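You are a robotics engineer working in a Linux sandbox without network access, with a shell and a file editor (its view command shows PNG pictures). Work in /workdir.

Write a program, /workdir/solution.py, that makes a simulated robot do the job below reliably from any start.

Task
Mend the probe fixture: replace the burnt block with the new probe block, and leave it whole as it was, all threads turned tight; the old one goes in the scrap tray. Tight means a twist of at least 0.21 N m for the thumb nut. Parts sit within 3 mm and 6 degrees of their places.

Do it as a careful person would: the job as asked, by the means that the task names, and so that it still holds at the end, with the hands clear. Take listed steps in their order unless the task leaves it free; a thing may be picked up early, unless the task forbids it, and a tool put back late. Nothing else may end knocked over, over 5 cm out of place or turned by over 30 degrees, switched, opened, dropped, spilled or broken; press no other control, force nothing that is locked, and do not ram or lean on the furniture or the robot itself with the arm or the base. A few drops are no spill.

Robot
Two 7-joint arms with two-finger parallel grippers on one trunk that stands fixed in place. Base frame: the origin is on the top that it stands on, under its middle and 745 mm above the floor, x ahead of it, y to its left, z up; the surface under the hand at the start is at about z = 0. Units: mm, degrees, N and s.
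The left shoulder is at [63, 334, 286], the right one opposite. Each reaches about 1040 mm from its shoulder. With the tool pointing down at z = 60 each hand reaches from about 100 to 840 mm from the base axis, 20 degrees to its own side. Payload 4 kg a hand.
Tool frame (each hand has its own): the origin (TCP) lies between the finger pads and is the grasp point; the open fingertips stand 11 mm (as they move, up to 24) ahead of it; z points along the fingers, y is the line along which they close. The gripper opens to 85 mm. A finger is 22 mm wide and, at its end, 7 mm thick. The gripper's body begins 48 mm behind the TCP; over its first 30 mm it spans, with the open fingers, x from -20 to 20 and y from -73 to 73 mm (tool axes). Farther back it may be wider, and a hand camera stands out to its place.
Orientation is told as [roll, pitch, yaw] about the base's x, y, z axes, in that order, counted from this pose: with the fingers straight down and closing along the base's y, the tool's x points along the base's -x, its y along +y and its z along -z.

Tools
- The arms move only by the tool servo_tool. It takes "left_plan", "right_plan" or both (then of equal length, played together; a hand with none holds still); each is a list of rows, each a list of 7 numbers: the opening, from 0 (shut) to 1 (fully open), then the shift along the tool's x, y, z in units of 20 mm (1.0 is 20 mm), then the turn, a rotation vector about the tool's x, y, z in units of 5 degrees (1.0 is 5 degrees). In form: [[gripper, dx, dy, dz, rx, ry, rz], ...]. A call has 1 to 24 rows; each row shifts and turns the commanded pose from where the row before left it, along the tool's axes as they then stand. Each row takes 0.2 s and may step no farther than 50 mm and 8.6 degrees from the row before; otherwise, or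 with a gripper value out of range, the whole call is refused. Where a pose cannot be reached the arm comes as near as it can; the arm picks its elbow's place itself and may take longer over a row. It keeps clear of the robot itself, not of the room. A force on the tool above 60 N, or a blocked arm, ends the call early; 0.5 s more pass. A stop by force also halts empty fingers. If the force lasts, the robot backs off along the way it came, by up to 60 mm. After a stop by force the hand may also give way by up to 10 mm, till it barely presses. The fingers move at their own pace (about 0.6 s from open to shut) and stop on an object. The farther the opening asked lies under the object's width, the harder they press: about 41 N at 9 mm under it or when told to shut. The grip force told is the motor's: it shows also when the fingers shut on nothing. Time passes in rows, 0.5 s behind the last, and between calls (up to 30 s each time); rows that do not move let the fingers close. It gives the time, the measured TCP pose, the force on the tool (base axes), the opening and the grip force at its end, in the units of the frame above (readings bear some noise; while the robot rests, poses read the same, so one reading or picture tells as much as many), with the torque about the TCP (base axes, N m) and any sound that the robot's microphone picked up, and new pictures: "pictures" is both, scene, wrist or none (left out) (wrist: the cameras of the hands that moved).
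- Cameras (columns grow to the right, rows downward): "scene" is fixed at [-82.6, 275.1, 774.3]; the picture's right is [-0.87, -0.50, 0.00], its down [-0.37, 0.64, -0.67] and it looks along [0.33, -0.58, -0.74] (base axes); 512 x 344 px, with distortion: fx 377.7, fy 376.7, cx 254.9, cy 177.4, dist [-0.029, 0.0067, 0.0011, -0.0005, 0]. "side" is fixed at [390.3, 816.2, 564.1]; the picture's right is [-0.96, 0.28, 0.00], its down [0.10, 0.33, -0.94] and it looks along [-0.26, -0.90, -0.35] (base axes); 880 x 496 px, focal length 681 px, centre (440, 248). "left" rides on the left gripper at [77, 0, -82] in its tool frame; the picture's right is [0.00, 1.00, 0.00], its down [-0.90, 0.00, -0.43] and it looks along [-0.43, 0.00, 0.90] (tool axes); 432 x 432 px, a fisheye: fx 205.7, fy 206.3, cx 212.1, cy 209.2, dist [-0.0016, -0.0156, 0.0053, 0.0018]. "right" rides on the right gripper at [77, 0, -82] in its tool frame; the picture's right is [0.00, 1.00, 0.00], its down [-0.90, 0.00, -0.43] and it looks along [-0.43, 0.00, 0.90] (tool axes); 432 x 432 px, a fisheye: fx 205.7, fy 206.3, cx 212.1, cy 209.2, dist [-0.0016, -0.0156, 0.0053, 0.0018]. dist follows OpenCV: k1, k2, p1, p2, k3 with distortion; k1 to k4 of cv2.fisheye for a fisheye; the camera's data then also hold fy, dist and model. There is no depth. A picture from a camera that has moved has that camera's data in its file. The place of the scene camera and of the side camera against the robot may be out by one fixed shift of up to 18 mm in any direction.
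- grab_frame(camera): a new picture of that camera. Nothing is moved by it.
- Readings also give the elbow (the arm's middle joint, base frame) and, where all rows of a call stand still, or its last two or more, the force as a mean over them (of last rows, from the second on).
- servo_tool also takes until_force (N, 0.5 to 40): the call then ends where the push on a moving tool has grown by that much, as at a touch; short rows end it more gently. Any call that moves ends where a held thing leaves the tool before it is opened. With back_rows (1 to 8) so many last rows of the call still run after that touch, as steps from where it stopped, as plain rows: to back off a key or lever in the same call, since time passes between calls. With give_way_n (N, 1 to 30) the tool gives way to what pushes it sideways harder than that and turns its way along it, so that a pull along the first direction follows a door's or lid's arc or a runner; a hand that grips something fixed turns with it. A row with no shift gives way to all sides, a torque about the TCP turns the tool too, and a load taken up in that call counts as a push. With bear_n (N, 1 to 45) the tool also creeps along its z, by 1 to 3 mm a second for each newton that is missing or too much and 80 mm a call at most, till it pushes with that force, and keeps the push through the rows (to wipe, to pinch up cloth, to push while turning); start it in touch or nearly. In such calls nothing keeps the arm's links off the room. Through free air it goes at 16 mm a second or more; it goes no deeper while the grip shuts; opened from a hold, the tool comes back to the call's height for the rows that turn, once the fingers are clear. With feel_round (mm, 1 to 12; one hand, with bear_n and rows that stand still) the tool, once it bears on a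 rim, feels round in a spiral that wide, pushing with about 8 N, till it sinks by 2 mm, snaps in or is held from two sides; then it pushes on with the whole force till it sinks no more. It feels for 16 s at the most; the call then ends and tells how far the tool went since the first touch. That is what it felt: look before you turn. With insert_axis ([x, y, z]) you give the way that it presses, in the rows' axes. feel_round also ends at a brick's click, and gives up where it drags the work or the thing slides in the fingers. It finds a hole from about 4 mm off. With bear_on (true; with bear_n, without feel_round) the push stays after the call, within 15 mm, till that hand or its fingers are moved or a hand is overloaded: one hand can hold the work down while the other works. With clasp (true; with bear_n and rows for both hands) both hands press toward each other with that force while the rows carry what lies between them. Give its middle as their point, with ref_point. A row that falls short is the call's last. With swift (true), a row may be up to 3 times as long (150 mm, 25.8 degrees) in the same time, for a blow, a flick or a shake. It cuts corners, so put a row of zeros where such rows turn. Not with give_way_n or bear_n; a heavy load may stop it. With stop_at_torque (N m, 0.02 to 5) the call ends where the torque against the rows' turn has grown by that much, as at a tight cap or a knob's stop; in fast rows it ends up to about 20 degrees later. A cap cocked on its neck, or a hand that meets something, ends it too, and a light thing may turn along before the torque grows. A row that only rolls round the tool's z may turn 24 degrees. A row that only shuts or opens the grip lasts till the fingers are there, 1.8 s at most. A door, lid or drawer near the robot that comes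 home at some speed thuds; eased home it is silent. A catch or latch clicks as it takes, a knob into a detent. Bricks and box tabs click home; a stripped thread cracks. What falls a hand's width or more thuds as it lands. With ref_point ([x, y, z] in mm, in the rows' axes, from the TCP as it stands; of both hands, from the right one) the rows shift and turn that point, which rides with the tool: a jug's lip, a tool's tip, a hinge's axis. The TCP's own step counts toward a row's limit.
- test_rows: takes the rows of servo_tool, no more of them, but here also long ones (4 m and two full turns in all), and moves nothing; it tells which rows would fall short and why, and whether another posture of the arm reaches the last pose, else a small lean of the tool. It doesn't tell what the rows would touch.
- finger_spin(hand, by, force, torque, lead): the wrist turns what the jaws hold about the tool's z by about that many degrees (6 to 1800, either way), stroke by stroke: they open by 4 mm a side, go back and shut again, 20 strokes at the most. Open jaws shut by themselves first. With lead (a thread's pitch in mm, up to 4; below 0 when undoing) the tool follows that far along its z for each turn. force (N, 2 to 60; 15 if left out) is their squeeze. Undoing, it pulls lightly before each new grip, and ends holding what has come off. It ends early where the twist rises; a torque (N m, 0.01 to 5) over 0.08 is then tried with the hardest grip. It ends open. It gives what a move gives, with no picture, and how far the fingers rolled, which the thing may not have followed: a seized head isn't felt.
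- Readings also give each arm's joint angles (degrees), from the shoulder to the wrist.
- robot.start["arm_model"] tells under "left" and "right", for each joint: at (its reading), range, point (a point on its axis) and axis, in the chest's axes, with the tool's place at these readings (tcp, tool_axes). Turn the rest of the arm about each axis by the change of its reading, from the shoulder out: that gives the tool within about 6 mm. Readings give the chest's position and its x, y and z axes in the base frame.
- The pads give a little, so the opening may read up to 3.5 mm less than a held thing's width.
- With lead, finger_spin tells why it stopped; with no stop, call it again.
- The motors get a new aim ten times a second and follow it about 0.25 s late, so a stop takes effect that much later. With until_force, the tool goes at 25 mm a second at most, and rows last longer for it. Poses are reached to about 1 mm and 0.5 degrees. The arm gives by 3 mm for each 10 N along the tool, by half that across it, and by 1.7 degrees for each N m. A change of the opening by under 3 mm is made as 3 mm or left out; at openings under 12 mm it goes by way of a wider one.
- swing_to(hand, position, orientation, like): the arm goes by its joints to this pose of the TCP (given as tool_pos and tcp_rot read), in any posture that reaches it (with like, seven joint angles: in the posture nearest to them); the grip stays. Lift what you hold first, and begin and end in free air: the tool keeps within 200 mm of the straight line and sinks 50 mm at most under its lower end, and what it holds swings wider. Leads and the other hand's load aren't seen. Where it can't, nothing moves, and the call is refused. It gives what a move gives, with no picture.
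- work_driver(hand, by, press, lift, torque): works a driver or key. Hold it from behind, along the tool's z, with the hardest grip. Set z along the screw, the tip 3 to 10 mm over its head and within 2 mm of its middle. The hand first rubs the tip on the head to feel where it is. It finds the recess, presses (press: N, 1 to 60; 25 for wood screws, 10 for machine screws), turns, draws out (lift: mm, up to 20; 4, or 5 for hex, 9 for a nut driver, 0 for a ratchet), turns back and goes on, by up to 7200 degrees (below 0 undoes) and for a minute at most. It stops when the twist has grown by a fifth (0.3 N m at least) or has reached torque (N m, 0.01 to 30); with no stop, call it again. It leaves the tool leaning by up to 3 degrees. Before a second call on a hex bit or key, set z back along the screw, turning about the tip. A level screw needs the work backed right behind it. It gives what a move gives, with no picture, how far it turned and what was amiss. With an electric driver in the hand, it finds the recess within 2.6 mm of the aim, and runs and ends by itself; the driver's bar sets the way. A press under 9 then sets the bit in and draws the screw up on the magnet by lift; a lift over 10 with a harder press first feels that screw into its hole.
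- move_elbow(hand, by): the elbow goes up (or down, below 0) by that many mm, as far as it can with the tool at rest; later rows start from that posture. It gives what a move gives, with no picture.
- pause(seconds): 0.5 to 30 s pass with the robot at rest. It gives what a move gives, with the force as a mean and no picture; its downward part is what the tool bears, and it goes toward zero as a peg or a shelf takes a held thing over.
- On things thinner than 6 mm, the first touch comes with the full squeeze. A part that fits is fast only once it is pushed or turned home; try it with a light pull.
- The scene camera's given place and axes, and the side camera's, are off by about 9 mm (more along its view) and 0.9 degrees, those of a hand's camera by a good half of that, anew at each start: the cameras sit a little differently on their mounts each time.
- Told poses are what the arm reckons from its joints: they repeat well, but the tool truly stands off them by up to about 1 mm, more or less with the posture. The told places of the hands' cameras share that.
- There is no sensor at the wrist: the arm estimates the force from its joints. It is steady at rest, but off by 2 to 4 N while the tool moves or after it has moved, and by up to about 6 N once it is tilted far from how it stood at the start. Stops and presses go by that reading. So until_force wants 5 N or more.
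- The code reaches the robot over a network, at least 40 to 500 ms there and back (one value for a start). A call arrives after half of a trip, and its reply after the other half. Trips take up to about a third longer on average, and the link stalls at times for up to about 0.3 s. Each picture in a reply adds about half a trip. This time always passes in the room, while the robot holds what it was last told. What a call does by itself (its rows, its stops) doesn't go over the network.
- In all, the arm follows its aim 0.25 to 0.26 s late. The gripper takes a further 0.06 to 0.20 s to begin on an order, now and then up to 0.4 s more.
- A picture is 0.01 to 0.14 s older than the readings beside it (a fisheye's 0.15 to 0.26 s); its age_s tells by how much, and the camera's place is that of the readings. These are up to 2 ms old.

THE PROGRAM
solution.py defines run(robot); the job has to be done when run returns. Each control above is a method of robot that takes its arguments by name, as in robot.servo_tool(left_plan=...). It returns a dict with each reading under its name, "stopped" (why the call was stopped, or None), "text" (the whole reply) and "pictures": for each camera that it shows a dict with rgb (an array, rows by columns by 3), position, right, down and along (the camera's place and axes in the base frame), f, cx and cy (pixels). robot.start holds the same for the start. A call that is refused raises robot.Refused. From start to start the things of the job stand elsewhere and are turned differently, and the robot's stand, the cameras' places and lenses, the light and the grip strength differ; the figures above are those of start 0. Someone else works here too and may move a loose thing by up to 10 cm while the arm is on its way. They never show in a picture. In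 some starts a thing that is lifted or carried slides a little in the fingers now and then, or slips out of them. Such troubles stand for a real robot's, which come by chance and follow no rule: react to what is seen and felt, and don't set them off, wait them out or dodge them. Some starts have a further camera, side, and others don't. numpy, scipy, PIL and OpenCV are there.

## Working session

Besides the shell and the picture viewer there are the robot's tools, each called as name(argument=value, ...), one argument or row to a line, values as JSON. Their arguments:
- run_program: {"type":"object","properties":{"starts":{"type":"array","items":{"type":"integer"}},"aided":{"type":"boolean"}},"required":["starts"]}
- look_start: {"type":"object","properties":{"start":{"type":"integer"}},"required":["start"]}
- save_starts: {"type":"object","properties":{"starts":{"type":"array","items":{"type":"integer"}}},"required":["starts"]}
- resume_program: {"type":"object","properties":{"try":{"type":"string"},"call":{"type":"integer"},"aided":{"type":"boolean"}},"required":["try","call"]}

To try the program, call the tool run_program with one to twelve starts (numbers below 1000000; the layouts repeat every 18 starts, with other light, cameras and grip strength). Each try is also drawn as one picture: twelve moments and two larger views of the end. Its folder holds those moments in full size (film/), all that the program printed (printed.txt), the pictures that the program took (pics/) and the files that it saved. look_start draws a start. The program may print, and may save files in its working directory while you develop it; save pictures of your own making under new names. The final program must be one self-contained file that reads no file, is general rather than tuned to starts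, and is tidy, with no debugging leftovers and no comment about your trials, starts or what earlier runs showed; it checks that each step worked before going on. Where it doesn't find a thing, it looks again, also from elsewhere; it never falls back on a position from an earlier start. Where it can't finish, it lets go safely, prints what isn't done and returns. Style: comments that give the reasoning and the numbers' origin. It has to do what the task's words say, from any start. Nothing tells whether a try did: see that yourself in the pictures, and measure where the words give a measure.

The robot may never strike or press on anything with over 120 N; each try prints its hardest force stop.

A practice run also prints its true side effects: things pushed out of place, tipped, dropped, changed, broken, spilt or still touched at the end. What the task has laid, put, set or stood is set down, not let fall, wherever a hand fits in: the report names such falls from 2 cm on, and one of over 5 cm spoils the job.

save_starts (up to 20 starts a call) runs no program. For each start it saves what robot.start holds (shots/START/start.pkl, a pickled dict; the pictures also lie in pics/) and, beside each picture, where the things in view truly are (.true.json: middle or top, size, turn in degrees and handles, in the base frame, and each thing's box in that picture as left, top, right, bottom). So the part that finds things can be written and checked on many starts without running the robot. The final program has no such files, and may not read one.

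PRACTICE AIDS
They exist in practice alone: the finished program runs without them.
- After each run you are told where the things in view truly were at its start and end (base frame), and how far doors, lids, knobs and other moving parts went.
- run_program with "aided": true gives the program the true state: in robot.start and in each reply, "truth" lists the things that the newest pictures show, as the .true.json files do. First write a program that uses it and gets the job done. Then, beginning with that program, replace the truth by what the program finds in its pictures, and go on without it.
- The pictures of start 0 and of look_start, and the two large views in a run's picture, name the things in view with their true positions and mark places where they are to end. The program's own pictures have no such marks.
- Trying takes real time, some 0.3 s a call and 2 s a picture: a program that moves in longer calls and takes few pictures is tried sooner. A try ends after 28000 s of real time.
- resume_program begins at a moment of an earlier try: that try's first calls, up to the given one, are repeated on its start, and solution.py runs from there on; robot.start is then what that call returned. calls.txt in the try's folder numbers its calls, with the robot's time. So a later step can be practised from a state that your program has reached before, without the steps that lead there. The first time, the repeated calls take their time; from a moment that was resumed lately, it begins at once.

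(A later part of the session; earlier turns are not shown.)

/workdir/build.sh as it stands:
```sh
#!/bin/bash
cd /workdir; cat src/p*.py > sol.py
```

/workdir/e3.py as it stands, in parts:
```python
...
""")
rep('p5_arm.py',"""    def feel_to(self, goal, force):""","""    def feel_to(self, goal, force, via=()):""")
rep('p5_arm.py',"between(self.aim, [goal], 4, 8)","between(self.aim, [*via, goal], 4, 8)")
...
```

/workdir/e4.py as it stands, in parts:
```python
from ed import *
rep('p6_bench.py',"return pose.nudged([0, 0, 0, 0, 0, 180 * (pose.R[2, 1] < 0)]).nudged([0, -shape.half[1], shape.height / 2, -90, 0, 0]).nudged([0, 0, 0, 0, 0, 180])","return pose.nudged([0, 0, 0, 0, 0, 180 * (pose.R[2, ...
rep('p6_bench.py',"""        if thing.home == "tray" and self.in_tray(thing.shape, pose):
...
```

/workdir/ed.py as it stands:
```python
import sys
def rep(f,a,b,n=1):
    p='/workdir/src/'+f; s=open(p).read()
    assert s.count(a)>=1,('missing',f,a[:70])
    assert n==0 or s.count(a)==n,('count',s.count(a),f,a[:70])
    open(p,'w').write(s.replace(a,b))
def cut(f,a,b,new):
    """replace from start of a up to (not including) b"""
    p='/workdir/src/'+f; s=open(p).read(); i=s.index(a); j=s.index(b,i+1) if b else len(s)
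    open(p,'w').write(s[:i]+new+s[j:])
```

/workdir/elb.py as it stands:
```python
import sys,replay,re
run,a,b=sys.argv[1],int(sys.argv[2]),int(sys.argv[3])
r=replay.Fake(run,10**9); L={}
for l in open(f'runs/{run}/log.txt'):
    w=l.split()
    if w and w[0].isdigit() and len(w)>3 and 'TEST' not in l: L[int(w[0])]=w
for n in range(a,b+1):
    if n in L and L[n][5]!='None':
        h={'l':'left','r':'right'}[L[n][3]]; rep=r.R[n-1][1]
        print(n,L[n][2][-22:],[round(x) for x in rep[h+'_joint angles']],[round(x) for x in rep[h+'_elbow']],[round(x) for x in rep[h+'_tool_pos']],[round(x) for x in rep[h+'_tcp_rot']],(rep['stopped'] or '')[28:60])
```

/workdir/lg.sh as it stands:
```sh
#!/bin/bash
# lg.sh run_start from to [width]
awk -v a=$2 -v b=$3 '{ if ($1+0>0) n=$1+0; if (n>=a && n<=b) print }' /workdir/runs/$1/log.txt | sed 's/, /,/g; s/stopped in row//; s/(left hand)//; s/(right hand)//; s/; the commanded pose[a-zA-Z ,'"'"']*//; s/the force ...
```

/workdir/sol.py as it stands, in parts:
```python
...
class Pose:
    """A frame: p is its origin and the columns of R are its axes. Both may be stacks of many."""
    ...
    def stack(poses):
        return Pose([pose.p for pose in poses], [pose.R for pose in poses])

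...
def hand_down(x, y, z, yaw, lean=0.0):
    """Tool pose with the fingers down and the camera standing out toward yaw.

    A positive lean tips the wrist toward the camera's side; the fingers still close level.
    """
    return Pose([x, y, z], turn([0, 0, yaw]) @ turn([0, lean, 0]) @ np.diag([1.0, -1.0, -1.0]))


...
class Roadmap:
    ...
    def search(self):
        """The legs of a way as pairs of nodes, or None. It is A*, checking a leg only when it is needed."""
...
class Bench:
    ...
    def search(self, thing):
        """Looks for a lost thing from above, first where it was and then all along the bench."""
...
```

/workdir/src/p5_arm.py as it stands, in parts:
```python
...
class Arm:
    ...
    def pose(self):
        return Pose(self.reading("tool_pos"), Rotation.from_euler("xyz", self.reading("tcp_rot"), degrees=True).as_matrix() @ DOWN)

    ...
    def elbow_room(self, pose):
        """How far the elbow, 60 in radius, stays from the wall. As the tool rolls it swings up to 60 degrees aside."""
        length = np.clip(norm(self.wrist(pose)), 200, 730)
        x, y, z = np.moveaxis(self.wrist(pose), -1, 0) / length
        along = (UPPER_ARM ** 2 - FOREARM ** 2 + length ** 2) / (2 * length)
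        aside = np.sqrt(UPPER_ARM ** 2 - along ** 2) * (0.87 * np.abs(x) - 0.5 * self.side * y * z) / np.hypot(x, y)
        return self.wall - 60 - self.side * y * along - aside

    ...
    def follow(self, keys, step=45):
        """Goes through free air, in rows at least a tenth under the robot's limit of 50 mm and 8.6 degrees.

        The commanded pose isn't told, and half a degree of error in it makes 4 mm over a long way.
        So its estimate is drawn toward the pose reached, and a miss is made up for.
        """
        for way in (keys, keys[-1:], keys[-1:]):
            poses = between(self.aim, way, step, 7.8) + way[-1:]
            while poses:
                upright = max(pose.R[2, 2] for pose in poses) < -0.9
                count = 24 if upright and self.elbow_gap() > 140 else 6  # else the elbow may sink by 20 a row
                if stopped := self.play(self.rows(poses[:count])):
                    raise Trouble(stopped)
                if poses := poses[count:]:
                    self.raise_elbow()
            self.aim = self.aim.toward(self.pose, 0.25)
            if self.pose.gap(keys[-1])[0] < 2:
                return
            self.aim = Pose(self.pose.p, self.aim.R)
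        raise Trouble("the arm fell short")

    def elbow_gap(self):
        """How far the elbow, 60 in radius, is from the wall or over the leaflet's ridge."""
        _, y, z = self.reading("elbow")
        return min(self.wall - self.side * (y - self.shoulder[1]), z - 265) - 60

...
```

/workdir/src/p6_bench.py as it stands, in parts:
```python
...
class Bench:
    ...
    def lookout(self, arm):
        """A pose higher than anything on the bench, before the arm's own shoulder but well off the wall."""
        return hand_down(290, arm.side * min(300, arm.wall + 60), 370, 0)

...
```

run_program(
  starts=[19,20,21,23,24,25,26,27,28,29,30,31],
  aided=true,
)

```text
start 19: the program ran to its end; ended at 728 s after 317 calls; force stops 0; side effects: none; picture: runs/031_start19/film.png
truly, at the start (base frame, mm): probe block middle [152.0, 46.0, 15.0], turned 51.0 degrees; guide plate middle [177.0, -265.0, 45.0], turned -90.0 degrees; thumb nut middle [177.0, -203.0, 58.0], turned -90.0 degrees; thumb nut middle [177.0, -327.0, 58.0], turned -90.0 degrees; burnt block middle [177.0, -265.0, 39.0], turned -90.0 degrees; scrap tray top [130.0, -573.0, 4.0], turned -62.0 degrees; leaflet middle [372.0, -309.0, 133.0], turned -81.0 degrees; small probe carton middle [547.0, 155.0, 50.0], turned -86.0 degrees
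truly, at the end (base frame, mm): probe block middle [178.0, -265.0, 39.0], turned 90.0 degrees; guide plate middle [177.0, -265.0, 45.0], turned -90.0 degrees; thumb nut middle [177.0, -203.0, 58.0], turned -159.0 degrees; thumb nut middle [177.0, -327.0, 58.0], turned -172.0 degrees; burnt block middle [131.0, -573.0, 19.0], turned 118.0 degrees; scrap tray top [130.0, -573.0, 4.0], turned -62.0 degrees; long red sleeve middle [165.0, 361.0, 20.0], turned -90.0 degrees; long red sleeve middle [129.0, 361.0, 20.0], turned -90.0 degrees; leaflet middle [385.0, 565.0, 133.0], turned -90.0 degrees; small probe carton middle [547.0, 155.0, 50.0], turned -86.0 degrees
[317] The fixture is mended.
sim 727.9 real 429 injected 0

start 20: the program ran to its end; ended at 616 s after 279 calls; force stops 0; side effects: none; picture: runs/031_start20/film.png
truly, at the start (base frame, mm): probe block middle [154.0, 152.0, 15.0], turned -4.0 degrees; guide plate middle [177.0, -165.0, 45.0], turned -90.0 degrees; thumb nut middle [177.0, -103.0, 58.0], turned -90.0 degrees; thumb nut middle [177.0, -227.0, 58.0], turned -90.0 degrees; burnt block middle [177.0, -165.0, 39.0], turned -90.0 degrees; scrap tray top [226.0, -447.0, 4.0], turned -59.0 degrees; leaflet middle [470.0, -124.0, 133.0], turned -94.0 degrees; small pin carton middle [537.0, -665.0, 50.0], turned -89.0 degrees; scrap tray middle [226.0, -447.0, 20.0], turned -59.0 degrees; small probe carton middle [547.0, 255.0, 50.0], turned -86.0 degrees
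truly, at the end (base frame, mm): probe block middle [177.0, -166.0, 39.0], turned -90.0 degrees; guide plate middle [177.0, -165.0, 45.0], turned -90.0 degrees; thumb nut middle [177.0, -103.0, 58.0], turned -177.0 degrees; thumb nut middle [177.0, -227.0, 58.0], turned -139.0 degrees; burnt block middle [226.0, -448.0, 19.0], turned -58.0 degrees; scrap tray top [226.0, -447.0, 4.0], turned -59.0 degrees; long red sleeve middle [165.0, 429.0, 20.0], turned -90.0 degrees; long red sleeve middle [129.0, 429.0, 20.0], turned -90.0 degrees; small probe carton middle [547.0, 255.0, 50.0], turned -86.0 degrees; long red sleeve middle [129.0, 461.0, 20.0], turned -90.0 degrees
[279] The fixture is mended.
sim 615.6 real 378 injected 0

start 21: the program ran to its end; ended at 936 s after 390 calls; force stops 0; side effects: none; picture: runs/031_start21/film.png
truly, at the start (base frame, mm): probe block middle [94.0, -112.0, 15.0], turned 10.0 degrees; guide plate middle [177.0, -265.0, 45.0], turned -90.0 degrees; thumb nut middle [177.0, -203.0, 58.0], turned -90.0 degrees; thumb nut middle [177.0, -327.0, 58.0], turned -90.0 degrees; burnt block middle [177.0, -265.0, 39.0], turned -90.0 degrees; scrap tray top [117.0, -540.0, 4.0], turned -69.0 degrees; leaflet middle [404.0, -191.0, 133.0], turned -109.0 degrees; small probe carton middle [547.0, 155.0, 50.0], turned -86.0 degrees; small pin carton middle [537.0, -765.0, 50.0], turned -89.0 degrees
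truly, at the end (base frame, mm): probe block middle [177.0, -265.0, 39.0], turned 90.0 degrees; guide plate middle [177.0, -266.0, 45.0], turned -90.0 degrees; thumb nut middle [177.0, -203.0, 58.0], turned -174.0 degrees; thumb nut middle [177.0, -327.0, 58.0], turned 51.0 degrees; burnt block middle [121.0, -547.0, 19.0], turned 111.0 degrees; scrap tray top [117.0, -539.0, 4.0], turned -69.0 degrees; long red sleeve middle [165.0, 329.0, 20.0], turned -90.0 degrees; long red sleeve middle [165.0, 361.0, 20.0], turned -90.0 degrees; long red sleeve middle [129.0, 329.0, 20.0], turned -90.0 degrees; long red sleeve middle [129.0, 361.0, 20.0], turned -90.0 degrees; leaflet middle [386.0, 565.0, 133.0], turned -90.0 degrees; small probe carton middle [547.0, 155.0, 50.0], turned -86.0 degrees
[232] thumb nut: stopped in row 8 (left hand): the held thing left the tool; the commanded pose is now the measured 
[390] The fixture is mended.
sim 935.7 real 529 injected 0

start 23: the program ran to its end; ended at 829 s after 419 calls; force stops 0; side effects: none; picture: runs/031_start23/film.png
truly, at the start (base frame, mm): probe block middle [161.0, -26.0, 15.0], turned -169.0 degrees; guide plate middle [177.0, -265.0, 45.0], turned -90.0 degrees; thumb nut middle [177.0, -203.0, 58.0], turned -90.0 degrees; thumb nut middle [177.0, -327.0, 58.0], turned -90.0 degrees; burnt block middle [177.0, -265.0, 39.0], turned -90.0 degrees; scrap tray top [162.0, -571.0, 4.0], turned -89.0 degrees; small pin carton middle [537.0, -765.0, 50.0], turned -89.0 degrees; leaflet middle [366.0, -341.0, 133.0], turned -85.0 degrees; small probe carton middle [547.0, 155.0, 50.0], turned -86.0 degrees; scrap tray middle [162.0, -571.0, 20.0], turned -89.0 degrees
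truly, at the end (base frame, mm): probe block middle [176.0, -266.0, 39.0], turned 90.0 degrees; guide plate middle [177.0, -266.0, 45.0], turned -91.0 degrees; thumb nut middle [177.0, -203.0, 58.0], turned -166.0 degrees; thumb nut middle [177.0, -327.0, 58.0], turned -179.0 degrees; burnt block middle [160.0, -571.0, 19.0], turned 91.0 degrees; scrap tray top [162.0, -571.0, 4.0], turned -89.0 degrees; long red sleeve middle [165.0, 329.0, 20.0], turned -90.0 degrees; long red sleeve middle [165.0, 361.0, 20.0], turned -90.0 degrees; long red sleeve middle [129.0, 361.0, 20.0], turned -90.0 degrees; leaflet middle [386.0, 565.0, 133.0], turned -90.0 degrees; small probe carton middle [547.0, 155.0, 50.0], turned -86.0 degrees
[419] The fixture is mended.
sim 828.5 real 511 injected 0

start 24: the program ran to its end; ended at 778 s after 346 calls; force stops 0; side effects: none; picture: runs/031_start24/film.png
truly, at the start (base frame, mm): probe block middle [195.0, -42.0, 15.0], turned 168.0 degrees; guide plate middle [177.0, -265.0, 45.0], turned -90.0 degrees; thumb nut middle [177.0, -203.0, 58.0], turned -90.0 degrees; thumb nut middle [177.0, -327.0, 58.0], turned -90.0 degrees; burnt block middle [177.0, -265.0, 39.0], turned -90.0 degrees; scrap tray top [124.0, -571.0, 4.0], turned -89.0 degrees; small probe carton middle [547.0, 155.0, 50.0], turned -86.0 degrees; small pin carton middle [537.0, -765.0, 50.0], turned -89.0 degrees; leaflet middle [458.0, -246.0, 133.0], turned -88.0 degrees; scrap tray middle [124.0, -571.0, 20.0], turned -89.0 degrees
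truly, at the end (base frame, mm): probe block middle [176.0, -265.0, 39.0], turned 90.0 degrees; guide plate middle [177.0, -264.0, 45.0], turned -90.0 degrees; thumb nut middle [177.0, -203.0, 58.0], turned -153.0 degrees; thumb nut middle [177.0, -327.0, 58.0], turned -160.0 degrees; burnt block middle [122.0, -572.0, 19.0], turned -90.0 degrees; scrap tray top [124.0, -571.0, 4.0], turned -89.0 degrees; long red sleeve middle [165.0, 329.0, 20.0], turned -90.0 degrees; long red sleeve middle [165.0, 361.0, 20.0], turned -90.0 degrees; long red sleeve middle [129.0, 329.0, 20.0], turned -90.0 degrees; long red sleeve middle [129.0, 361.0, 20.0], turned -90.0 degrees; leaflet middle [385.0, 565.0, 133.0], turned -90.0 degrees; small probe carton middle [547.0, 155.0, 50.0], turned -86.0 degrees
[170] The scrap tray has been moved.
[186] The probe block has been moved.
[346] The fixture is mended.
sim 778.5 real 462 injected 0

start 25: the program ran to its end; ended at 752 s after 331 calls; force stops 0; side effects: none; picture: runs/031_start25/film.png
truly, at the start (base frame, mm): probe block middle [61.0, -188.0, 15.0], turned 51.0 degrees; guide plate middle [177.0, -265.0, 45.0], turned -90.0 degrees; thumb nut middle [177.0, -203.0, 58.0], turned -90.0 degrees; thumb nut middle [177.0, -327.0, 58.0], turned -90.0 degrees; burnt block middle [177.0, -265.0, 39.0], turned -90.0 degrees; scrap tray top [152.0, -532.0, 4.0], turned -67.0 degrees; small pin carton middle [537.0, -765.0, 50.0], turned -89.0 degrees; leaflet middle [386.0, -303.0, 133.0], turned -94.0 degrees; small probe carton middle [547.0, 155.0, 50.0], turned -86.0 degrees; scrap tray middle [152.0, -532.0, 20.0], turned -67.0 degrees
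truly, at the end (base frame, mm): probe block middle [177.0, -265.0, 39.0], turned 90.0 degrees; guide plate middle [177.0, -265.0, 45.0], turned -90.0 degrees; thumb nut middle [177.0, -203.0, 58.0], turned -144.0 degrees; thumb nut middle [177.0, -327.0, 58.0], turned -170.0 degrees; burnt block middle [152.0, -532.0, 19.0], turned -68.0 degrees; scrap tray top [152.0, -532.0, 4.0], turned -67.0 degrees; leaflet middle [386.0, 565.0, 133.0], turned -90.0 degrees; small probe carton middle [547.0, 155.0, 50.0], turned -86.0 degrees
[331] The fixture is mended.
sim 752.0 real 441 injected 0

start 26: the program ran to its end; ended at 661 s after 287 calls; force stops 0; side effects: none; picture: runs/031_start26/film.png
truly, at the start (base frame, mm): probe block middle [46.0, 114.0, 15.0], turned -166.0 degrees; guide plate middle [177.0, -65.0, 45.0], turned -90.0 degrees; thumb nut middle [177.0, -3.0, 58.0], turned -90.0 degrees; thumb nut middle [177.0, -127.0, 58.0], turned -90.0 degrees; burnt block middle [177.0, -65.0, 39.0], turned -90.0 degrees; scrap tray top [197.0, -371.0, 4.0], turned -95.0 degrees; small pin carton middle [537.0, -565.0, 50.0], turned -89.0 degrees; leaflet middle [372.0, 11.0, 133.0], turned -73.0 degrees; scrap tray middle [197.0, -371.0, 20.0], turned -95.0 degrees
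truly, at the end (base frame, mm): probe block middle [176.0, -64.0, 39.0], turned -90.0 degrees; guide plate middle [177.0, -65.0, 45.0], turned -90.0 degrees; thumb nut middle [177.0, -3.0, 58.0], turned 180.0 degrees; thumb nut middle [177.0, -127.0, 58.0], turned -134.0 degrees; burnt block middle [197.0, -372.0, 19.0], turned -94.0 degrees; scrap tray top [197.0, -371.0, 4.0], turned -95.0 degrees; small probe carton middle [547.0, 355.0, 50.0], turned -86.0 degrees; leaflet middle [372.0, 11.0, 133.0], turned -73.0 degrees; long red sleeve middle [165.0, 529.0, 20.0], turned -90.0 degrees; long red sleeve middle [129.0, 529.0, 20.0], turned -90.0 degrees
[287] The fixture is mended.
sim 661.0 real 397 injected 0

start 27: the program ran to its end; ended at 711 s after 275 calls; force stops 0; side effects: none; picture: runs/031_start27/film.png
truly, at the start (base frame, mm): probe block middle [73.0, 166.0, 15.0], turned 47.0 degrees; guide plate middle [127.0, -15.0, 45.0], turned -90.0 degrees; thumb nut middle [127.0, 47.0, 58.0], turned -90.0 degrees; thumb nut middle [127.0, -77.0, 58.0], turned -90.0 degrees; burnt block middle [127.0, -15.0, 39.0], turned -90.0 degrees; scrap tray top [212.0, -315.0, 4.0], turned -103.0 degrees; leaflet middle [346.0, 55.0, 133.0], turned -103.0 degrees; small pin carton middle [487.0, -515.0, 50.0], turned -89.0 degrees; scrap tray middle [212.0, -315.0, 20.0], turned -103.0 degrees
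truly, at the end (base frame, mm): probe block middle [127.0, -14.0, 39.0], turned 90.0 degrees; guide plate middle [127.0, -16.0, 45.0], turned -90.0 degrees; thumb nut middle [127.0, 47.0, 58.0], turned -163.0 degrees; thumb nut middle [127.0, -77.0, 58.0], turned -165.0 degrees; burnt block middle [212.0, -316.0, 19.0], turned -103.0 degrees; scrap tray top [212.0, -315.0, 4.0], turned -103.0 degrees; leaflet middle [346.0, 55.0, 133.0], turned -103.0 degrees; small probe carton middle [497.0, 405.0, 50.0], turned -86.0 degrees
[275] The fixture is mended.
sim 710.4 real 414 injected 0

start 28: the program ran to its end; ended at 892 s after 387 calls; force stops 0; side effects: none; picture: runs/031_start28/film.png
truly, at the start (base frame, mm): probe block middle [154.0, -67.0, 15.0], turned 30.0 degrees; guide plate middle [177.0, -265.0, 45.0], turned -90.0 degrees; thumb nut middle [177.0, -203.0, 58.0], turned -90.0 degrees; thumb nut middle [177.0, -327.0, 58.0], turned -90.0 degrees; burnt block middle [177.0, -265.0, 39.0], turned -90.0 degrees; scrap tray top [151.0, -542.0, 4.0], turned -122.0 degrees; leaflet middle [426.0, -347.0, 133.0], turned -107.0 degrees; small probe carton middle [547.0, 155.0, 50.0], turned -86.0 degrees; scrap tray middle [151.0, -542.0, 20.0], turned -122.0 degrees; small pin carton middle [537.0, -765.0, 50.0], turned -89.0 degrees
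truly, at the end (base frame, mm): probe block middle [176.0, -264.0, 39.0], turned -90.0 degrees; guide plate middle [178.0, -265.0, 45.0], turned -90.0 degrees; thumb nut middle [177.0, -203.0, 58.0], turned -163.0 degrees; thumb nut middle [177.0, -327.0, 58.0], turned -172.0 degrees; burnt block middle [149.0, -542.0, 19.0], turned 58.0 degrees; scrap tray top [151.0, -542.0, 4.0], turned -122.0 degrees; long red sleeve middle [165.0, 329.0, 20.0], turned -90.0 degrees; long red sleeve middle [165.0, 361.0, 20.0], turned -90.0 degrees; long red sleeve middle [129.0, 361.0, 20.0], turned -90.0 degrees; leaflet middle [385.0, 565.0, 133.0], turned -90.0 degrees; small probe carton middle [547.0, 155.0, 50.0], turned -86.0 degrees
[175] The scrap tray has been moved.
[191] The probe block has been moved.
[387] The fixture is mended.
sim 891.9 real 498 injected 0

start 29: the program ran to its end; ended at 855 s after 417 calls; force stops 0; side effects: none; picture: runs/031_start29/film.png
truly, at the start (base frame, mm): probe block middle [289.0, 281.0, 15.0], turned -77.0 degrees; guide plate middle [177.0, 135.0, 45.0], turned -90.0 degrees; thumb nut middle [177.0, 197.0, 58.0], turned -90.0 degrees; thumb nut middle [177.0, 73.0, 58.0], turned -90.0 degrees; burnt block middle [177.0, 135.0, 39.0], turned -90.0 degrees; scrap tray top [212.0, -124.0, 4.0], turned -54.0 degrees; leaflet middle [460.0, 163.0, 133.0], turned -85.0 degrees; small probe carton middle [547.0, 555.0, 50.0], turned -86.0 degrees; scrap tray middle [212.0, -124.0, 20.0], turned -54.0 degrees; long red sleeve middle [165.0, 729.0, 20.0], turned -90.0 degrees
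truly, at the end (base frame, mm): probe block middle [177.0, 136.0, 39.0], turned -90.0 degrees; guide plate middle [177.0, 134.0, 45.0], turned -90.0 degrees; thumb nut middle [177.0, 197.0, 58.0], turned 174.0 degrees; thumb nut middle [177.0, 73.0, 58.0], turned 144.0 degrees; burnt block middle [212.0, -124.0, 19.0], turned -54.0 degrees; scrap tray top [212.0, -124.0, 4.0], turned -54.0 degrees; scrap tray middle [212.0, -124.0, 20.0], turned -54.0 degrees; small pin carton middle [537.0, -365.0, 50.0], turned -89.0 degrees
[54] thumb nut: stopped in row 1 (right hand): the held thing left the tool; the commanded pose is now the measured
[71] thumb nut: stopped in row 24 (right hand): the arm was blocked (upper arm on something outside); the commanded
[227] thumb nut: stopped in row 9 (right hand): the held thing left the tool; the commanded pose is now the measured
[417] The fixture is mended.
sim 854.4 real 508 injected 0

start 30: the program ran to its end; ended at 763 s after 342 calls; force stops 0; side effects: none; picture: runs/031_start30/film.png
truly, at the start (base frame, mm): probe block middle [181.0, -94.0, 15.0], turned -47.0 degrees; guide plate middle [177.0, -265.0, 45.0], turned -90.0 degrees; thumb nut middle [177.0, -203.0, 58.0], turned -90.0 degrees; thumb nut middle [177.0, -327.0, 58.0], turned -90.0 degrees; burnt block middle [177.0, -265.0, 39.0], turned -90.0 degrees; scrap tray top [154.0, -584.0, 4.0], turned -105.0 degrees; leaflet middle [468.0, -223.0, 133.0], turned -108.0 degrees; small probe carton middle [547.0, 155.0, 50.0], turned -86.0 degrees; small pin carton middle [537.0, -765.0, 50.0], turned -89.0 degrees; scrap tray middle [154.0, -584.0, 20.0], turned -105.0 degrees
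truly, at the end (base frame, mm): probe block middle [177.0, -265.0, 39.0], turned -90.0 degrees; guide plate middle [177.0, -265.0, 45.0], turned -90.0 degrees; thumb nut middle [177.0, -203.0, 58.0], turned -173.0 degrees; thumb nut middle [177.0, -327.0, 58.0], turned 168.0 degrees; burnt block middle [154.0, -586.0, 19.0], turned -105.0 degrees; scrap tray top [154.0, -584.0, 4.0], turned -105.0 degrees; long red sleeve middle [165.0, 329.0, 20.0], turned -90.0 degrees; long red sleeve middle [165.0, 361.0, 20.0], turned -90.0 degrees; long red sleeve middle [129.0, 329.0, 20.0], turned -90.0 degrees; long red sleeve middle [129.0, 361.0, 20.0], turned -90.0 degrees; leaflet middle [385.0, 565.0, 133.0], turned -90.0 degrees; small probe carton middle [547.0, 155.0, 50.0], turned -86.0 degrees
[171] The scrap tray has been moved.
[191] probe block: stopped in row 2 (left hand): the held thing left the tool; the commanded pose is now the measure
[342] The fixture is mended.
sim 763.1 real 439 injected 0

start 31: the program ran to its end; ended at 791 s after 340 calls; force stops 0; side effects: none; picture: runs/031_start31/film.png
truly, at the start (base frame, mm): probe block middle [107.0, 60.0, 15.0], turned -96.0 degrees; guide plate middle [177.0, -265.0, 45.0], turned -90.0 degrees; thumb nut middle [177.0, -203.0, 58.0], turned -90.0 degrees; thumb nut middle [177.0, -327.0, 58.0], turned -90.0 degrees; burnt block middle [177.0, -265.0, 39.0], turned -90.0 degrees; scrap tray top [105.0, -561.0, 4.0], turned -105.0 degrees; leaflet middle [464.0, -203.0, 133.0], turned -92.0 degrees; small probe carton middle [547.0, 155.0, 50.0], turned -86.0 degrees; small pin carton middle [537.0, -765.0, 50.0], turned -89.0 degrees
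truly, at the end (base frame, mm): probe block middle [176.0, -265.0, 39.0], turned -90.0 degrees; guide plate middle [176.0, -265.0, 45.0], turned -90.0 degrees; thumb nut middle [177.0, -203.0, 58.0], turned -149.0 degrees; thumb nut middle [177.0, -327.0, 58.0], turned -170.0 degrees; burnt block middle [105.0, -562.0, 19.0], turned -105.0 degrees; scrap tray top [105.0, -561.0, 4.0], turned -105.0 degrees; long red sleeve middle [165.0, 329.0, 20.0], turned -90.0 degrees; long red sleeve middle [165.0, 361.0, 20.0], turned -90.0 degrees; long red sleeve middle [129.0, 329.0, 20.0], turned -90.0 degrees; long red sleeve middle [129.0, 361.0, 20.0], turned -90.0 degrees; leaflet middle [385.0, 565.0, 133.0], turned -90.0 degrees; small probe carton middle [547.0, 155.0, 50.0], turned -86.0 degrees
[169] The scrap tray has been moved.
[340] The fixture is mended.
sim 791.0 real 460 injected 0
```

```bash
cd /workdir; python3 elb.py 031_start29 52 80; ./lg.sh 031_start29 53 75 200 | cut -c1-220
```

```text
52 pick/lift/feel_to [33, 53, -70, 107, 57, 64, 39] [344, -157, 544] [178, 71, 99] [0, 0, -16] 
53 pick/lift/follow [33, 52, -70, 107, 56, 65, 40] [342, -161, 549] [178, 71, 109] [0, 0, -16] 
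54 pick/lift/follow [33, 52, -70, 107, 56, 65, 40] [342, -161, 549] [178, 71, 109] [0, 0, -16] ): the held thing left the tool;
55 back_off/grip [33, 52, -70, 107, 56, 65, 40] [342, -161, 549] [178, 71, 109] [0, 0, -16] 
56 back_off/rise/follow [32, 51, -72, 106, 54, 66, 41] [338, -168, 557] [177, 71, 125] [0, 0, -16] 
58 search/watch/follow [31, 37, -69, 98, 37, 71, 11] [280, -210, 624] [179, 71, 215] [0, 0, -60] 
61 search/watch/follow [26, 39, -58, 102, 38, 61, -8] [299, -222, 615] [256, 51, 155] [0, 0, -90] 
64 search/watch/follow [38, 20, -37, 119, 17, 46, -86] [176, -248, 682] [187, -19, 155] [0, 0, 180] 
67 search/watch/follow [35, 55, -76, 94, 54, 76, 60] [344, -143, 534] [187, 120, 155] [0, 0, 0] 
68 search/watch/follow [35, 55, -76, 94, 54, 76, 60] [344, -143, 534] [187, 120, 155] [0, 0, 0] 
71 oach/use/retire/follow [-76, 16, -120, 102, 14, 86, -41] [72, -440, 692] [286, -210, 364] [0, 0, -175] d): the arm was blocked (upper a
72 back_off/grip [-76, 16, -120, 102, 14, 86, -41] [72, -440, 692] [286, -210, 364] [0, 0, -175] 
73 back_off/rise/follow [-76, 16, -120, 102, 14, 86, -41] [72, -440, 692] [286, -210, 364] [0, 0, -175] 
74 tire/route/raise_elbow [-83, 13, -124, 102, 12, 86, -37] [56, -423, 696] [286, -211, 364] [0, 0, -175] 
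76 oach/use/retire/follow [-85, 14, -123, 101, 12, 87, -40] [54, -430, 695] [290, -222, 370] [0, 0, 180] 
77 pick/approach/use/park [0, -17, 1, 88, 0, 110, 1] [-65, -335, 688] [230, -334, 483] [0, 0, 180] 
79 calibrate/watch/follow [41, 11, -6, 131, 2, 39, 72] [123, 283, 699] [247, 132, 144] [0, 0, 60] 
53 146.0 pick/lift/follow r 2  [177.6,71.2,109.1] [-0.1,-0.3,-15.8] F [-1.1,0.7,-1.3] Tz -0.03 w 29.5  
54 146.5 pick/lift/follow r 2  [177.6,71.0,109.0] [-0.2,-0.3,-15.8] F [-1.1,0.6,-1.3] Tz -0.03 w 16.0 STOP  1 : the held thing left the tool
## Trouble with the thumb nut:  1 : the held thing left the tool.
55 147.6 back_off/grip r 2  [177.6,71.0,109.0] [-0.2,-0.3,-15.8] F [-1.1,0.4,-1.0] Tz -0.02 w 16.0  
56 148.7 back_off/rise/follow r 2  [177.4,70.7,125.0] [-0.1,-0.3,-15.8] F [-1.7,0.6,-1.1] Tz -0.09 w 16.0  
58 151.1 search/watch/follow r 7  [178.9,71.4,215.3] [0.3,0.0,-59.7] F [-1.7,-0.5,-0.1] Tz 0.02 w 16.0  
59 151.1 search/watch/look/look r 0  None None F None Tz 0 w None   probe[289,281,15]-77/0 guide[177,135,45]-90/0 thumb[177,197,58]-90/0 thumb[178,70,66]-123/29 burnt[177,135,39]-90/0 scrap[212,-124,2
61 153.6 search/watch/follow r 5  [256.5,50.7,154.7] [0.0,-0.1,-90.1] F [-0.7,0.4,0.0] Tz 0.19 w 16.0  
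62 153.6 search/watch/look/look r 0  None None F None Tz 0 w None   probe[289,281,15]-77/0 guide[177,135,45]-90/0 thumb[177,197,58]-90/0 thumb[178,70,66]-123/29 burnt[177,135,39]-90/0 scrap[212,-124,2
64 157.3 search/watch/follow r 13  [186.6,-19.2,155.0] [-0.2,0.0,179.9] F [-0.3,-0.5,-2.0] Tz 0.07 w 16.0  
65 157.3 search/watch/look/look r 0  None None F None Tz 0 w None   probe[289,281,15]-77/0 guide[177,135,45]-90/0 thumb[177,197,58]-90/0 thumb[178,70,66]-123/29 burnt[177,135,39]-90/0 scrap[212,-124,2
67 163.4 search/watch/follow r 24  [187.2,120.3,155.0] [-0.1,0.1,-0.1] F [-0.9,-0.2,-0.8] Tz 0.07 w 16.0  
68 164.2 search/watch/follow r 1  [187.4,120.3,155.0] [-0.1,0.1,-0.1] F [-0.9,0.2,-0.7] Tz 0.09 w 16.0  
69 164.2 search/watch/look/look r 0  None None F None Tz 0 w None   probe[289,281,15]-77/0 guide[177,135,45]-90/0 thumb[177,197,58]-90/0 thumb[178,70,66]-123/29 burnt[177,135,39]-90/0 scrap[212,-124,2
#. locate [176.5  70.4  62.7] 38 0.76 0.9 0.0
#. fitted [(0.81,58,27),(0.86,57,27),(0.85,58,16),(0.81,60,18)]
71 171.1 pick/approach/use/retire/follow r 24  [285.7,-210.2,364.1] [0.4,0.3,-174.7] F [-0.8,0.1,0.2] Tz 0.08 w 16.0 STOP  24 : the arm was blocked (upper arm on something outside)
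## Trouble with the thumb nut:  24 : the arm was blocked (upper arm on something outside).
72 172.2 back_off/grip r 2  [285.7,-210.4,364.1] [0.4,0.3,-174.8] F [-0.9,-0.2,0.0] Tz 0.07 w 16.0  
73 173.3 back_off/rise/follow r 2  [285.7,-210.4,364.1] [0.4,0.3,-174.8] F [-0.8,-0.1,-0.1] Tz 0.06 w 16.0  
74 174.7 pick/approach/use/retire/route/raise_elbow r 0 {'by': np.float64(179.10000000000002)} [286.0,-210.7,364.2] [0.2,0.2,-174.7] F [-1.1,0.3,0.0] Tz 0.11 w 16.0  
```

```bash
cd /workdir; grep -h "#. tight\|#. turned" runs/031_start*/log.txt | paste - - | awk '{print $3,$4,$7,$8}' | cut -c1-60 | column -c 200; grep -c "" runs/031_start21/log.txt; grep "tighten\|turned" runs/031_start21/log.txt | cut -c1-170 | tail -32
```

```text
419
34 pick/unscrew/stroke_range/obstacle TEST left hand would fall short: row 2 (row 2: the arm would meet the robot's body; short by 0.0 mm and 4.0 degrees; no clear postur
281 put_home/screw_on/stroke_range/obstacle TEST left hand would fall short: row 2 (row 2: the arm would meet the robot's body; short by 0.0 mm and 5.0 degrees; no clear 
314 769.1 put_home/screw_on/tighten/grip l 2  [177.7, -326.3, 78.3] [0.1, 0.3, -141.4] F [-0.7, 0.2, 1.1] Tz -0.04 w 29.2  
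315 770.2 put_home/screw_on/tighten l 1  [177.8, -326.3, 78.3] [0.0, 0.2, -143.5] F [-1.7, -1.9, 0.9] Tz 0.15 w 29.2  
316 771.3 put_home/screw_on/tighten l 1  [177.8, -326.4, 78.3] [0.0, 0.2, -146.3] F [-1.8, -3.3, 0.8] Tz 0.3 w 29.2  
317 772.4 put_home/screw_on/tighten l 1  [178.3, -326.1, 78.4] [0.0, 0.3, -149.6] F [-0.2, -1.7, 0.8] Tz 0.35 w 29.6  
318 773.5 put_home/screw_on/tighten l 1  [178.6, -326.1, 78.3] [-0.1, 0.5, -152.7] F [0.1, 1.1, 1.6] Tz 0.29 w 29.6  
319 774.6 put_home/screw_on/tighten l 1  [178.4, -326.2, 78.2] [0.1, 0.4, -155.9] F [0.7, -0.3, 0.8] Tz 0.43 w 30.0  
320 775.7 put_home/screw_on/tighten l 1  [178.4, -326.3, 78.1] [0.0, 0.4, -158.7] F [1.2, -1.9, 0.8] Tz 0.24 w 30.0  
#. turned 2281.488869669768 True
353 852.8 put_home/screw_on/tighten/grip l 2  [176.5, -203.0, 80.1] [-0.2, 0.2, 177.3] F [0.1, -1.5, 0.1] Tz -0.11 w 29.2  
354 854.0 put_home/screw_on/tighten l 1  [176.5, -202.9, 80.0] [-0.2, 0.1, 174.4] F [-1.3, -1.6, 0.8] Tz 0.03 w 29.2  
355 855.2 put_home/screw_on/tighten l 1  [176.5, -202.9, 80.0] [-0.2, 0.1, 171.3] F [-2.8, -2.5, 0.7] Tz 0.06 w 29.2  
356 856.2 put_home/screw_on/tighten l 1  [176.5, -202.9, 80.0] [-0.2, 0.1, 168.4] F [-2.4, -1.6, 0.4] Tz -0.03 w 29.2  
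357 857.3 put_home/screw_on/tighten l 1  [176.5, -202.8, 80.0] [-0.2, 0.1, 165.3] F [-2.9, -2.1, 0.1] Tz -0.1 w 29.2  
358 858.5 put_home/screw_on/tighten l 1  [176.5, -202.8, 80.0] [-0.2, 0.0, 162.5] F [-2.8, -2.2, 0.1] Tz -0.18 w 29.2  
359 859.6 put_home/screw_on/tighten l 1  [176.5, -202.8, 80.0] [-0.2, 0.1, 159.5] F [-1.0, -1.5, 1.1] Tz -0.03 w 29.2  
360 860.7 put_home/screw_on/tighten l 1  [176.5, -202.8, 80.0] [-0.2, 0.1, 156.3] F [-1.1, -2.0, 0.9] Tz 0.07 w 29.2  
361 861.8 put_home/screw_on/tighten l 1  [176.5, -202.7, 80.0] [-0.2, 0.1, 153.6] F [-0.1, -1.5, 1.2] Tz -0.07 w 29.2  
362 862.9 put_home/screw_on/tighten l 1  [176.5, -202.7, 80.0] [-0.2, 0.0, 150.4] F [0.0, -0.6, 0.9] Tz -0.19 w 29.2  
363 864.0 put_home/screw_on/tighten l 1  [176.6, -202.7, 79.9] [-0.2, 0.0, 147.5] F [0.5, -0.2, 0.3] Tz -0.1 w 29.2  
364 865.1 put_home/screw_on/tighten l 1  [176.6, -202.6, 79.9] [-0.2, 0.0, 144.4] F [0.5, 0.0, 0.3] Tz -0.01 w 29.2  
365 866.2 put_home/screw_on/tighten l 1  [176.6, -202.6, 79.9] [-0.2, 0.0, 141.5] F [0.7, -0.6, 0.2] Tz 0.09 w 29.2  
366 867.4 put_home/screw_on/tighten l 1  [176.6, -202.6, 79.9] [-0.2, 0.0, 138.4] F [0.2, -0.9, -0.3] Tz -0.04 w 29.2  
367 868.4 put_home/screw_on/tighten l 1  [176.6, -202.6, 79.9] [-0.2, 0.0, 135.6] F [0.6, -1.2, 0.1] Tz -0.08 w 29.2  
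368 869.5 put_home/screw_on/tighten l 1  [176.7, -202.5, 79.9] [-0.2, 0.0, 132.4] F [0.6, -1.2, -0.1] Tz 0.01 w 29.2  
#. turned 1004.7016428962517 False
380 921.6 put_home/screw_on/tighten/grip l 2  [176.8, -203.1, 77.6] [-0.3, 0.3, 169.2] F [0.3, -0.9, 0.6] Tz 0.02 w 29.6  
381 922.8 put_home/screw_on/tighten l 1  [176.8, -203.0, 77.6] [-0.2, 0.3, 166.8] F [0.5, -2.1, 0.7] Tz 0.23 w 29.6  
382 923.9 put_home/screw_on/tighten l 1  [176.8, -203.0, 77.6] [-0.2, 0.3, 163.8] F [-0.2, -1.9, 1.2] Tz 0.46 w 29.6  
383 925.0 put_home/screw_on/tighten l 1  [177.0, -203.1, 77.5] [-0.2, 0.4, 160.8] F [0.8, -1.0, 1.2] Tz 0.47 w 29.6  
#. turned 2183.00206406247 Truebash: column: command not found
```

```bash
cd /workdir; for s in 19 20 21 23 24 25 26 27 28 29 30 31; do python3 - $s <<'E'
import sys,re
s=sys.argv[1]; seq=[]; out=[]
for l in open(f'/workdir/runs/031_start{s}/log.txt'):
    if 'tighten' in l and 'Tz' in l:
        m=re.search(r'Tz (\S+) w (\S+)',l); seq.append((float(m[1]),float(m[2])))
    if l.startswith('#. turned'):
        w=l.split(); out.append(f"{float(w[2]):.0f}{w[3][0]} "+' '.join(f'{t:.2f}' for t,_ in seq[-7:])+f' dw{max(w for _,w in seq)-min(w for _,w in seq):.1f}' if w[3][0]=='T' else 'F'); seq=[]
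print(s,' | '.join(out))
E
done; grep -h "sound\|heard" runs/031_start*/log.txt | sed 's/.* w [0-9.]* //' | cut -c1-140 | sort | uniq -c | sort -rn | head; ./lg.sh 031_start21 272 313 130 | cut -c1-130
```

```text
19 2233T 0.05 0.25 0.59 0.64 dw0.4 | 2221T -0.07 0.35 0.53 0.47 dw0.4
20 F | 2193T 0.06 0.29 0.23 0.34 0.41 0.67 0.72 dw0.6 | 2195T 0.20 0.08 0.07 0.12 0.41 0.42 0.23 dw1.2
21 2281T -0.04 0.15 0.30 0.35 0.29 0.43 0.24 dw0.8 | F | 2183T 0.02 0.23 0.46 0.47 dw0.0
23 F | F | 2299T -0.26 -0.20 -0.12 0.16 0.31 0.40 0.28 dw1.1 | F | F | 2265T 0.01 -0.24 -0.04 0.26 0.36 0.26 0.13 dw1.1
24 2409T 0.22 0.42 0.50 dw0.0 | 2216T -0.02 0.32 0.48 0.47 dw0.0
25 2240T 0.14 0.12 0.03 -0.02 0.16 0.46 0.50 dw1.2 | 2216T 0.00 -0.11 -0.11 0.05 0.23 0.45 0.30 dw0.8
26 2228T -0.08 0.33 0.35 0.49 0.52 dw0.5 | F | 2215T 0.29 0.56 0.41 dw0.5
27 2208T 0.18 0.43 0.29 dw0.4 | 2198T -0.05 0.31 0.50 0.42 dw0.4
28 F | 2286T 0.09 0.42 0.25 dw0.7 | F | 2020T 0.22 0.19 0.15 0.33 0.34 0.45 0.47 dw0.6
29 2413T 0.16 0.50 0.32 dw0.6 | F | 2104T 0.16 0.55 0.50 dw0.0
30 2218T 0.07 0.30 0.32 0.31 0.57 0.57 dw0.5 | 2209T -0.04 0.48 0.58 dw0.3
31 2263T -0.04 0.36 0.56 0.54 dw0.7 | 2188T 0.25 0.58 0.43 dw0.3
272 623.2 pick/grip l 2  [160.4,-104.3,27.8] [-0.1,0.2,90.0] F [0.2,-1.3,0.6] Tz 0.12 w 28.8  
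273 624.6 pick/lift/follow l 2  [160.8,-104.3,39.9] [-0.1,0.2,90.0] F [0.5,-0.7,-0.4] Tz -0.1 w 28.8  
275 630.0 put_home/follow l 18  [177.1,-326.9,105.0] [0.1,0.1,150.2] F [0.0,-1.1,-0.3] Tz -0.15 w 28.8  
276 630.0 put_home/measure_grip/look l 0  None None F None Tz 0 w None   probe[177,-265,39]90/0 guide[177,-266,45]-90/0 thumb[240,
#. grip thumb nut [-0.1  0.1 -0.1] [ 0.  -0.7  0. ] 1.0 1
#. fixture 0.85 [1.1 0.3]
277 631.9 put_home/lower_onto/follow l 2  [176.5,-325.4,105.5] [0.0,-0.6,150.2] F [-0.1,-1.8,-0.6] Tz -0.02 w 28.8  
278 634.2 put_home/lower_onto/feel_to l 7 {'until_force': 9.0} [177.4,-327.1,85.1] [0.1,-0.4,150.2] F [0.0,-1.1,6.2] Tz 0.04 w 28.
#. short -0.5
279 636.3 put_home/let_go/grip l 2  [177.4,-327.1,85.1] [0.1,-0.4,150.2] F [-0.2,-1.3,0.7] Tz 0.02 w 52.4  
280 637.7 put_home/screw_on/follow l 2  [177.1,-326.1,86.3] [-0.3,0.0,150.2] F [-0.5,-1.1,0.1] Tz 0.13 w 52.4  
281 put_home/screw_on/stroke_range/obstacle TEST left : row 2 (row 2: the arm would meet the robot's body; short by 0.0 mm and 5.0
284 641.1 put_home/screw_on l 3  [176.7,-326.3,86.5] [0.1,0.0,-139.7] F [0.2,-0.9,-1.0] Tz -0.11 w 52.4  
285 643.3 put_home/screw_on/grip l 2  [177.5,-326.4,86.0] [0.1,-0.1,-139.9] F [1.7,-4.3,-0.9] Tz -0.12 w 29.6  
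286 648.9 put_home/screw_on/stroke l 10 {'stop_at_torque': 0.35} [176.1,-326.1,84.7] [0.2,0.1,-139.7] F [-0.6,-1.8,1.1] Tz -0.04 w
287 653.2 put_home/screw_on/stroke l 10 {'stop_at_torque': 0.35} [176.8,-325.7,83.9] [0.1,0.1,-139.6] F [-1.5,-1.2,0.1] Tz -0.11 w
288 658.0 put_home/screw_on/stroke l 10 {'stop_at_torque': 0.35} [176.9,-325.8,84.1] [0.1,0.2,-139.9] F [-0.1,-1.1,-0.5] Tz 0.0 w 
289 662.9 put_home/screw_on/stroke l 10 {'stop_at_torque': 0.35} [177.1,-325.7,81.3] [0.1,0.0,-139.9] F [0.1,-1.6,0.1] Tz 0.14 w 4
290 667.6 put_home/screw_on/stroke l 10 {'stop_at_torque': 0.35} [176.6,-325.5,80.8] [0.1,0.2,-139.6] F [0.1,-1.7,0.1] Tz -0.09 w 
291 672.1 put_home/screw_on/stroke l 10 {'stop_at_torque': 0.35} [176.1,-325.7,80.3] [0.1,0.2,-139.8] F [-0.8,-0.9,1.1] Tz 0.07 w 
292 676.2 put_home/screw_on/stroke l 10 {'stop_at_torque': 0.35} [176.7,-325.7,80.3] [0.1,-0.1,-139.6] F [-0.1,-2.5,0.5] Tz -0.17 
293 680.6 put_home/screw_on/stroke l 10 {'stop_at_torque': 0.35} [177.2,-325.7,80.1] [0.1,0.2,-139.8] F [1.3,-0.9,0.4] Tz -0.1 w 4
294 684.7 put_home/screw_on/stroke l 10 {'stop_at_torque': 0.35} [177.1,-326.1,79.4] [0.2,0.1,-139.8] F [1.2,-1.1,0.5] Tz 0.07 w 4
295 689.0 put_home/screw_on/stroke l 10 {'stop_at_torque': 0.35} [177.6,-325.8,78.9] [0.2,0.2,-139.6] F [-1.2,-0.5,0.0] Tz -0.03 w
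296 693.2 put_home/screw_on/stroke l 10 {'stop_at_torque': 0.35} [177.2,-325.5,78.4] [0.1,0.2,-139.7] F [0.7,-0.7,0.0] Tz -0.1 w 4
297 698.6 put_home/screw_on/stroke l 10 {'stop_at_torque': 0.35} [177.3,-326.0,78.7] [0.3,0.1,-139.5] F [0.1,-1.1,-0.1] Tz -0.17 w
298 706.1 put_home/screw_on/stroke l 10 {'stop_at_torque': 0.35} [177.3,-325.2,78.5] [0.1,0.1,-139.9] F [-0.1,-1.7,0.0] Tz -0.12 w
299 710.9 put_home/screw_on/stroke l 10 {'stop_at_torque': 0.35} [177.7,-325.8,78.3] [0.2,0.1,-139.4] F [1.5,-0.9,0.8] Tz 0.0 w 40
300 715.4 put_home/screw_on/stroke l 10 {'stop_at_torque': 0.35} [177.0,-326.0,78.8] [0.2,-0.1,-139.3] F [0.4,-1.6,1.1] Tz 0.05 w 
301 719.9 put_home/screw_on/stroke l 10 {'stop_at_torque': 0.35} [177.4,-325.8,79.0] [0.1,-0.1,-139.5] F [-0.2,-0.9,0.5] Tz -0.15 
302 723.9 put_home/screw_on/stroke l 10 {'stop_at_torque': 0.35} [176.5,-326.1,78.4] [0.2,-0.1,-139.8] F [0.7,0.0,0.4] Tz -0.04 w 
303 728.8 put_home/screw_on/stroke l 10 {'stop_at_torque': 0.35} [176.8,-326.1,78.3] [0.1,0.0,-139.7] F [-0.2,-1.2,0.3] Tz -0.16 w
304 734.5 put_home/screw_on/stroke l 10 {'stop_at_torque': 0.35} [177.3,-325.6,78.0] [0.1,0.0,-139.7] F [0.4,-0.8,0.4] Tz -0.02 w 
305 738.7 put_home/screw_on/stroke l 10 {'stop_at_torque': 0.35} [176.9,-325.8,78.6] [0.1,0.0,-139.7] F [-0.4,-0.8,1.1] Tz 0.02 w 
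306 743.0 put_home/screw_on/stroke l 10 {'stop_at_torque': 0.35} [177.0,-326.0,78.2] [0.2,0.1,-139.6] F [0.3,-0.2,1.0] Tz -0.02 w 
307 747.1 put_home/screw_on/stroke l 10 {'stop_at_torque': 0.35} [176.7,-326.1,78.9] [0.1,0.1,-139.7] F [0.1,-0.8,1.7] Tz -0.1 w 4
308 753.2 put_home/screw_on/stroke l 10 {'stop_at_torque': 0.35} [177.5,-325.5,77.9] [0.1,0.1,-139.5] F [0.6,-0.6,0.2] Tz -0.09 w 
309 757.9 put_home/screw_on/stroke l 10 {'stop_at_torque': 0.35} [177.1,-326.0,78.0] [0.1,-0.1,-139.4] F [1.1,-2.0,0.4] Tz -0.01 w
310 762.2 put_home/screw_on/stroke l 10 {'stop_at_torque': 0.35} [176.8,-325.9,78.5] [0.2,-0.1,-139.6] F [1.3,-1.5,-1.4] Tz -0.01 
311 764.4 put_home/screw_on/stroke l 10 {'stop_at_torque': 0.35} [177.7,-326.9,78.2] [0.0,0.4,-171.4] F [-0.4,-1.5,2.0] Tz 0.18 w 
312 766.1 put_home/screw_on/grip l 2  [178.8,-326.5,78.1] [0.0,0.4,-171.4] F [0.1,-1.4,0.9] Tz -0.01 w 40.8  
313 767.5 put_home/screw_on l 2  [178.8,-326.5,78.5] [0.3,0.3,-141.3] F [0.3,-1.6,0.4] Tz -0.13 w 40.8  
```

```bash
cd /workdir; python3 - <<'E'
from ed import *
rep('p6_bench.py','''        """A pose higher than anything on the bench, before the arm's own shoulder but well off the wall."""
        return hand_down(290, arm.side * min(300, arm.wall + 60), 370, 0)''',
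'''        """A pose higher than anything on the bench, as near before the arm's own shoulder as its elbow has room."""
        poses = [hand_down(290, arm.side * y, 370, 0) for y in range(300, -1, -50)]
        return next((pose for pose in poses if arm.elbow_room(pose) > 5), poses[-1])''')
rep('p5_arm.py','''                upright = max(pose.R[2, 2] for pose in poses) < -0.9
                count = 24 if upright and self.elbow_gap() > 140 else 6  # else the elbow may sink by 20 a row''',
'''                # The elbow may swing by 20 a row, so it is watched near a wall, when it is low and in a lean.
                ahead = Pose.stack(poses)
                count = 24 if self.elbow_room(ahead).min() > 30 and self.elbow_gap() > 140 and ahead.R[:, 2, 2].max() < -0.9 else 6''')
E
./build.sh; grep -H "remeasure scrap\|review scrap\|review probe\|remeasure probe" runs/031_start*/log.txt | sed 's/runs.031_//; s/.log.txt:#.//' | cut -c1-90; for s in 24 28; do grep -o "probe\[[^]]*\]" runs/031_start$s/log.txt | uniq | head -4 | tr '\n' ' '; grep -o "scrap\[[^]]*\]" runs/031_start$s/log.txt | uniq | tr '\n' ' '; done
```

```text
start19 remeasure scrap tray 0.92 [10.9  6.6]
start19 remeasure probe block 1.0 [0.7 0. ]
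start20 remeasure scrap tray 0.92 [3.6 0.6]
start20 remeasure probe block 1.0 [1.3 0. ]
start21 remeasure scrap tray 0.0 [2.7 0.3]
start21 remeasure probe block 1.0 [0.3 0. ]
start23 remeasure scrap tray 0.92 [6.4 0.7]
start23 remeasure probe block 0.98 [2.  0.1]
start24 remeasure scrap tray 0.0 [0. 0.]
start24 remeasure scrap tray 0.92 [0.3 0. ]
start24 remeasure probe block 0.0 [6.7 0.2]
start24 remeasure probe block 1.0 [0.  0.1]
start25 remeasure scrap tray 0.79 [3.7 0.5]
start25 remeasure probe block 1.0 [0.4 0.2]
start26 remeasure scrap tray 0.92 [4.7 0.3]
start26 remeasure probe block 1.0 [2.3 0.1]
start27 remeasure scrap tray 0.08 [4.4 0. ]
start27 remeasure probe block 1.0 [1.1 0.1]
start28 remeasure scrap tray 0.0 [2.8 0.4]
start28 remeasure scrap tray 0.88 [0.6 0. ]
start28 remeasure probe block 0.0 [0. 0.]
start28 remeasure probe block 1.0 [0.3 0.1]
start29 remeasure scrap tray 0.92 [0.9 0.1]
start29 remeasure probe block 1.0 [0.9 0. ]
start30 review scrap tray [ 168. -563.    0.] [ 161. -556.    0.]
start30 remeasure scrap tray 0.0 [0.8 0.2]
start30 remeasure scrap tray 0.92 [0.4 0. ]
start30 remeasure probe block 1.0 [0.6 0.1]
start30 remeasure probe block 1.0 [0.2 0. ]
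start31 remeasure scrap tray 0.0 [0.5 0.4]
start31 remeasure scrap tray 0.92 [1. 0.]
start31 remeasure probe block 1.0 [1.6 0.3]
start31 remeasure probe block 1.0 [0.9 0.1]
start31 remeasure probe block 1.0 [0.8 0.2]
probe[195,-42,15] probe[136,-35,15] probe[176,-265,92] probe[176,-265,39] scrap[124,-571,20] probe[154,-67,15] probe[250,-60,15] probe[176,-264,92] probe[176,-264,39] scrap[151,-542,20] 
```

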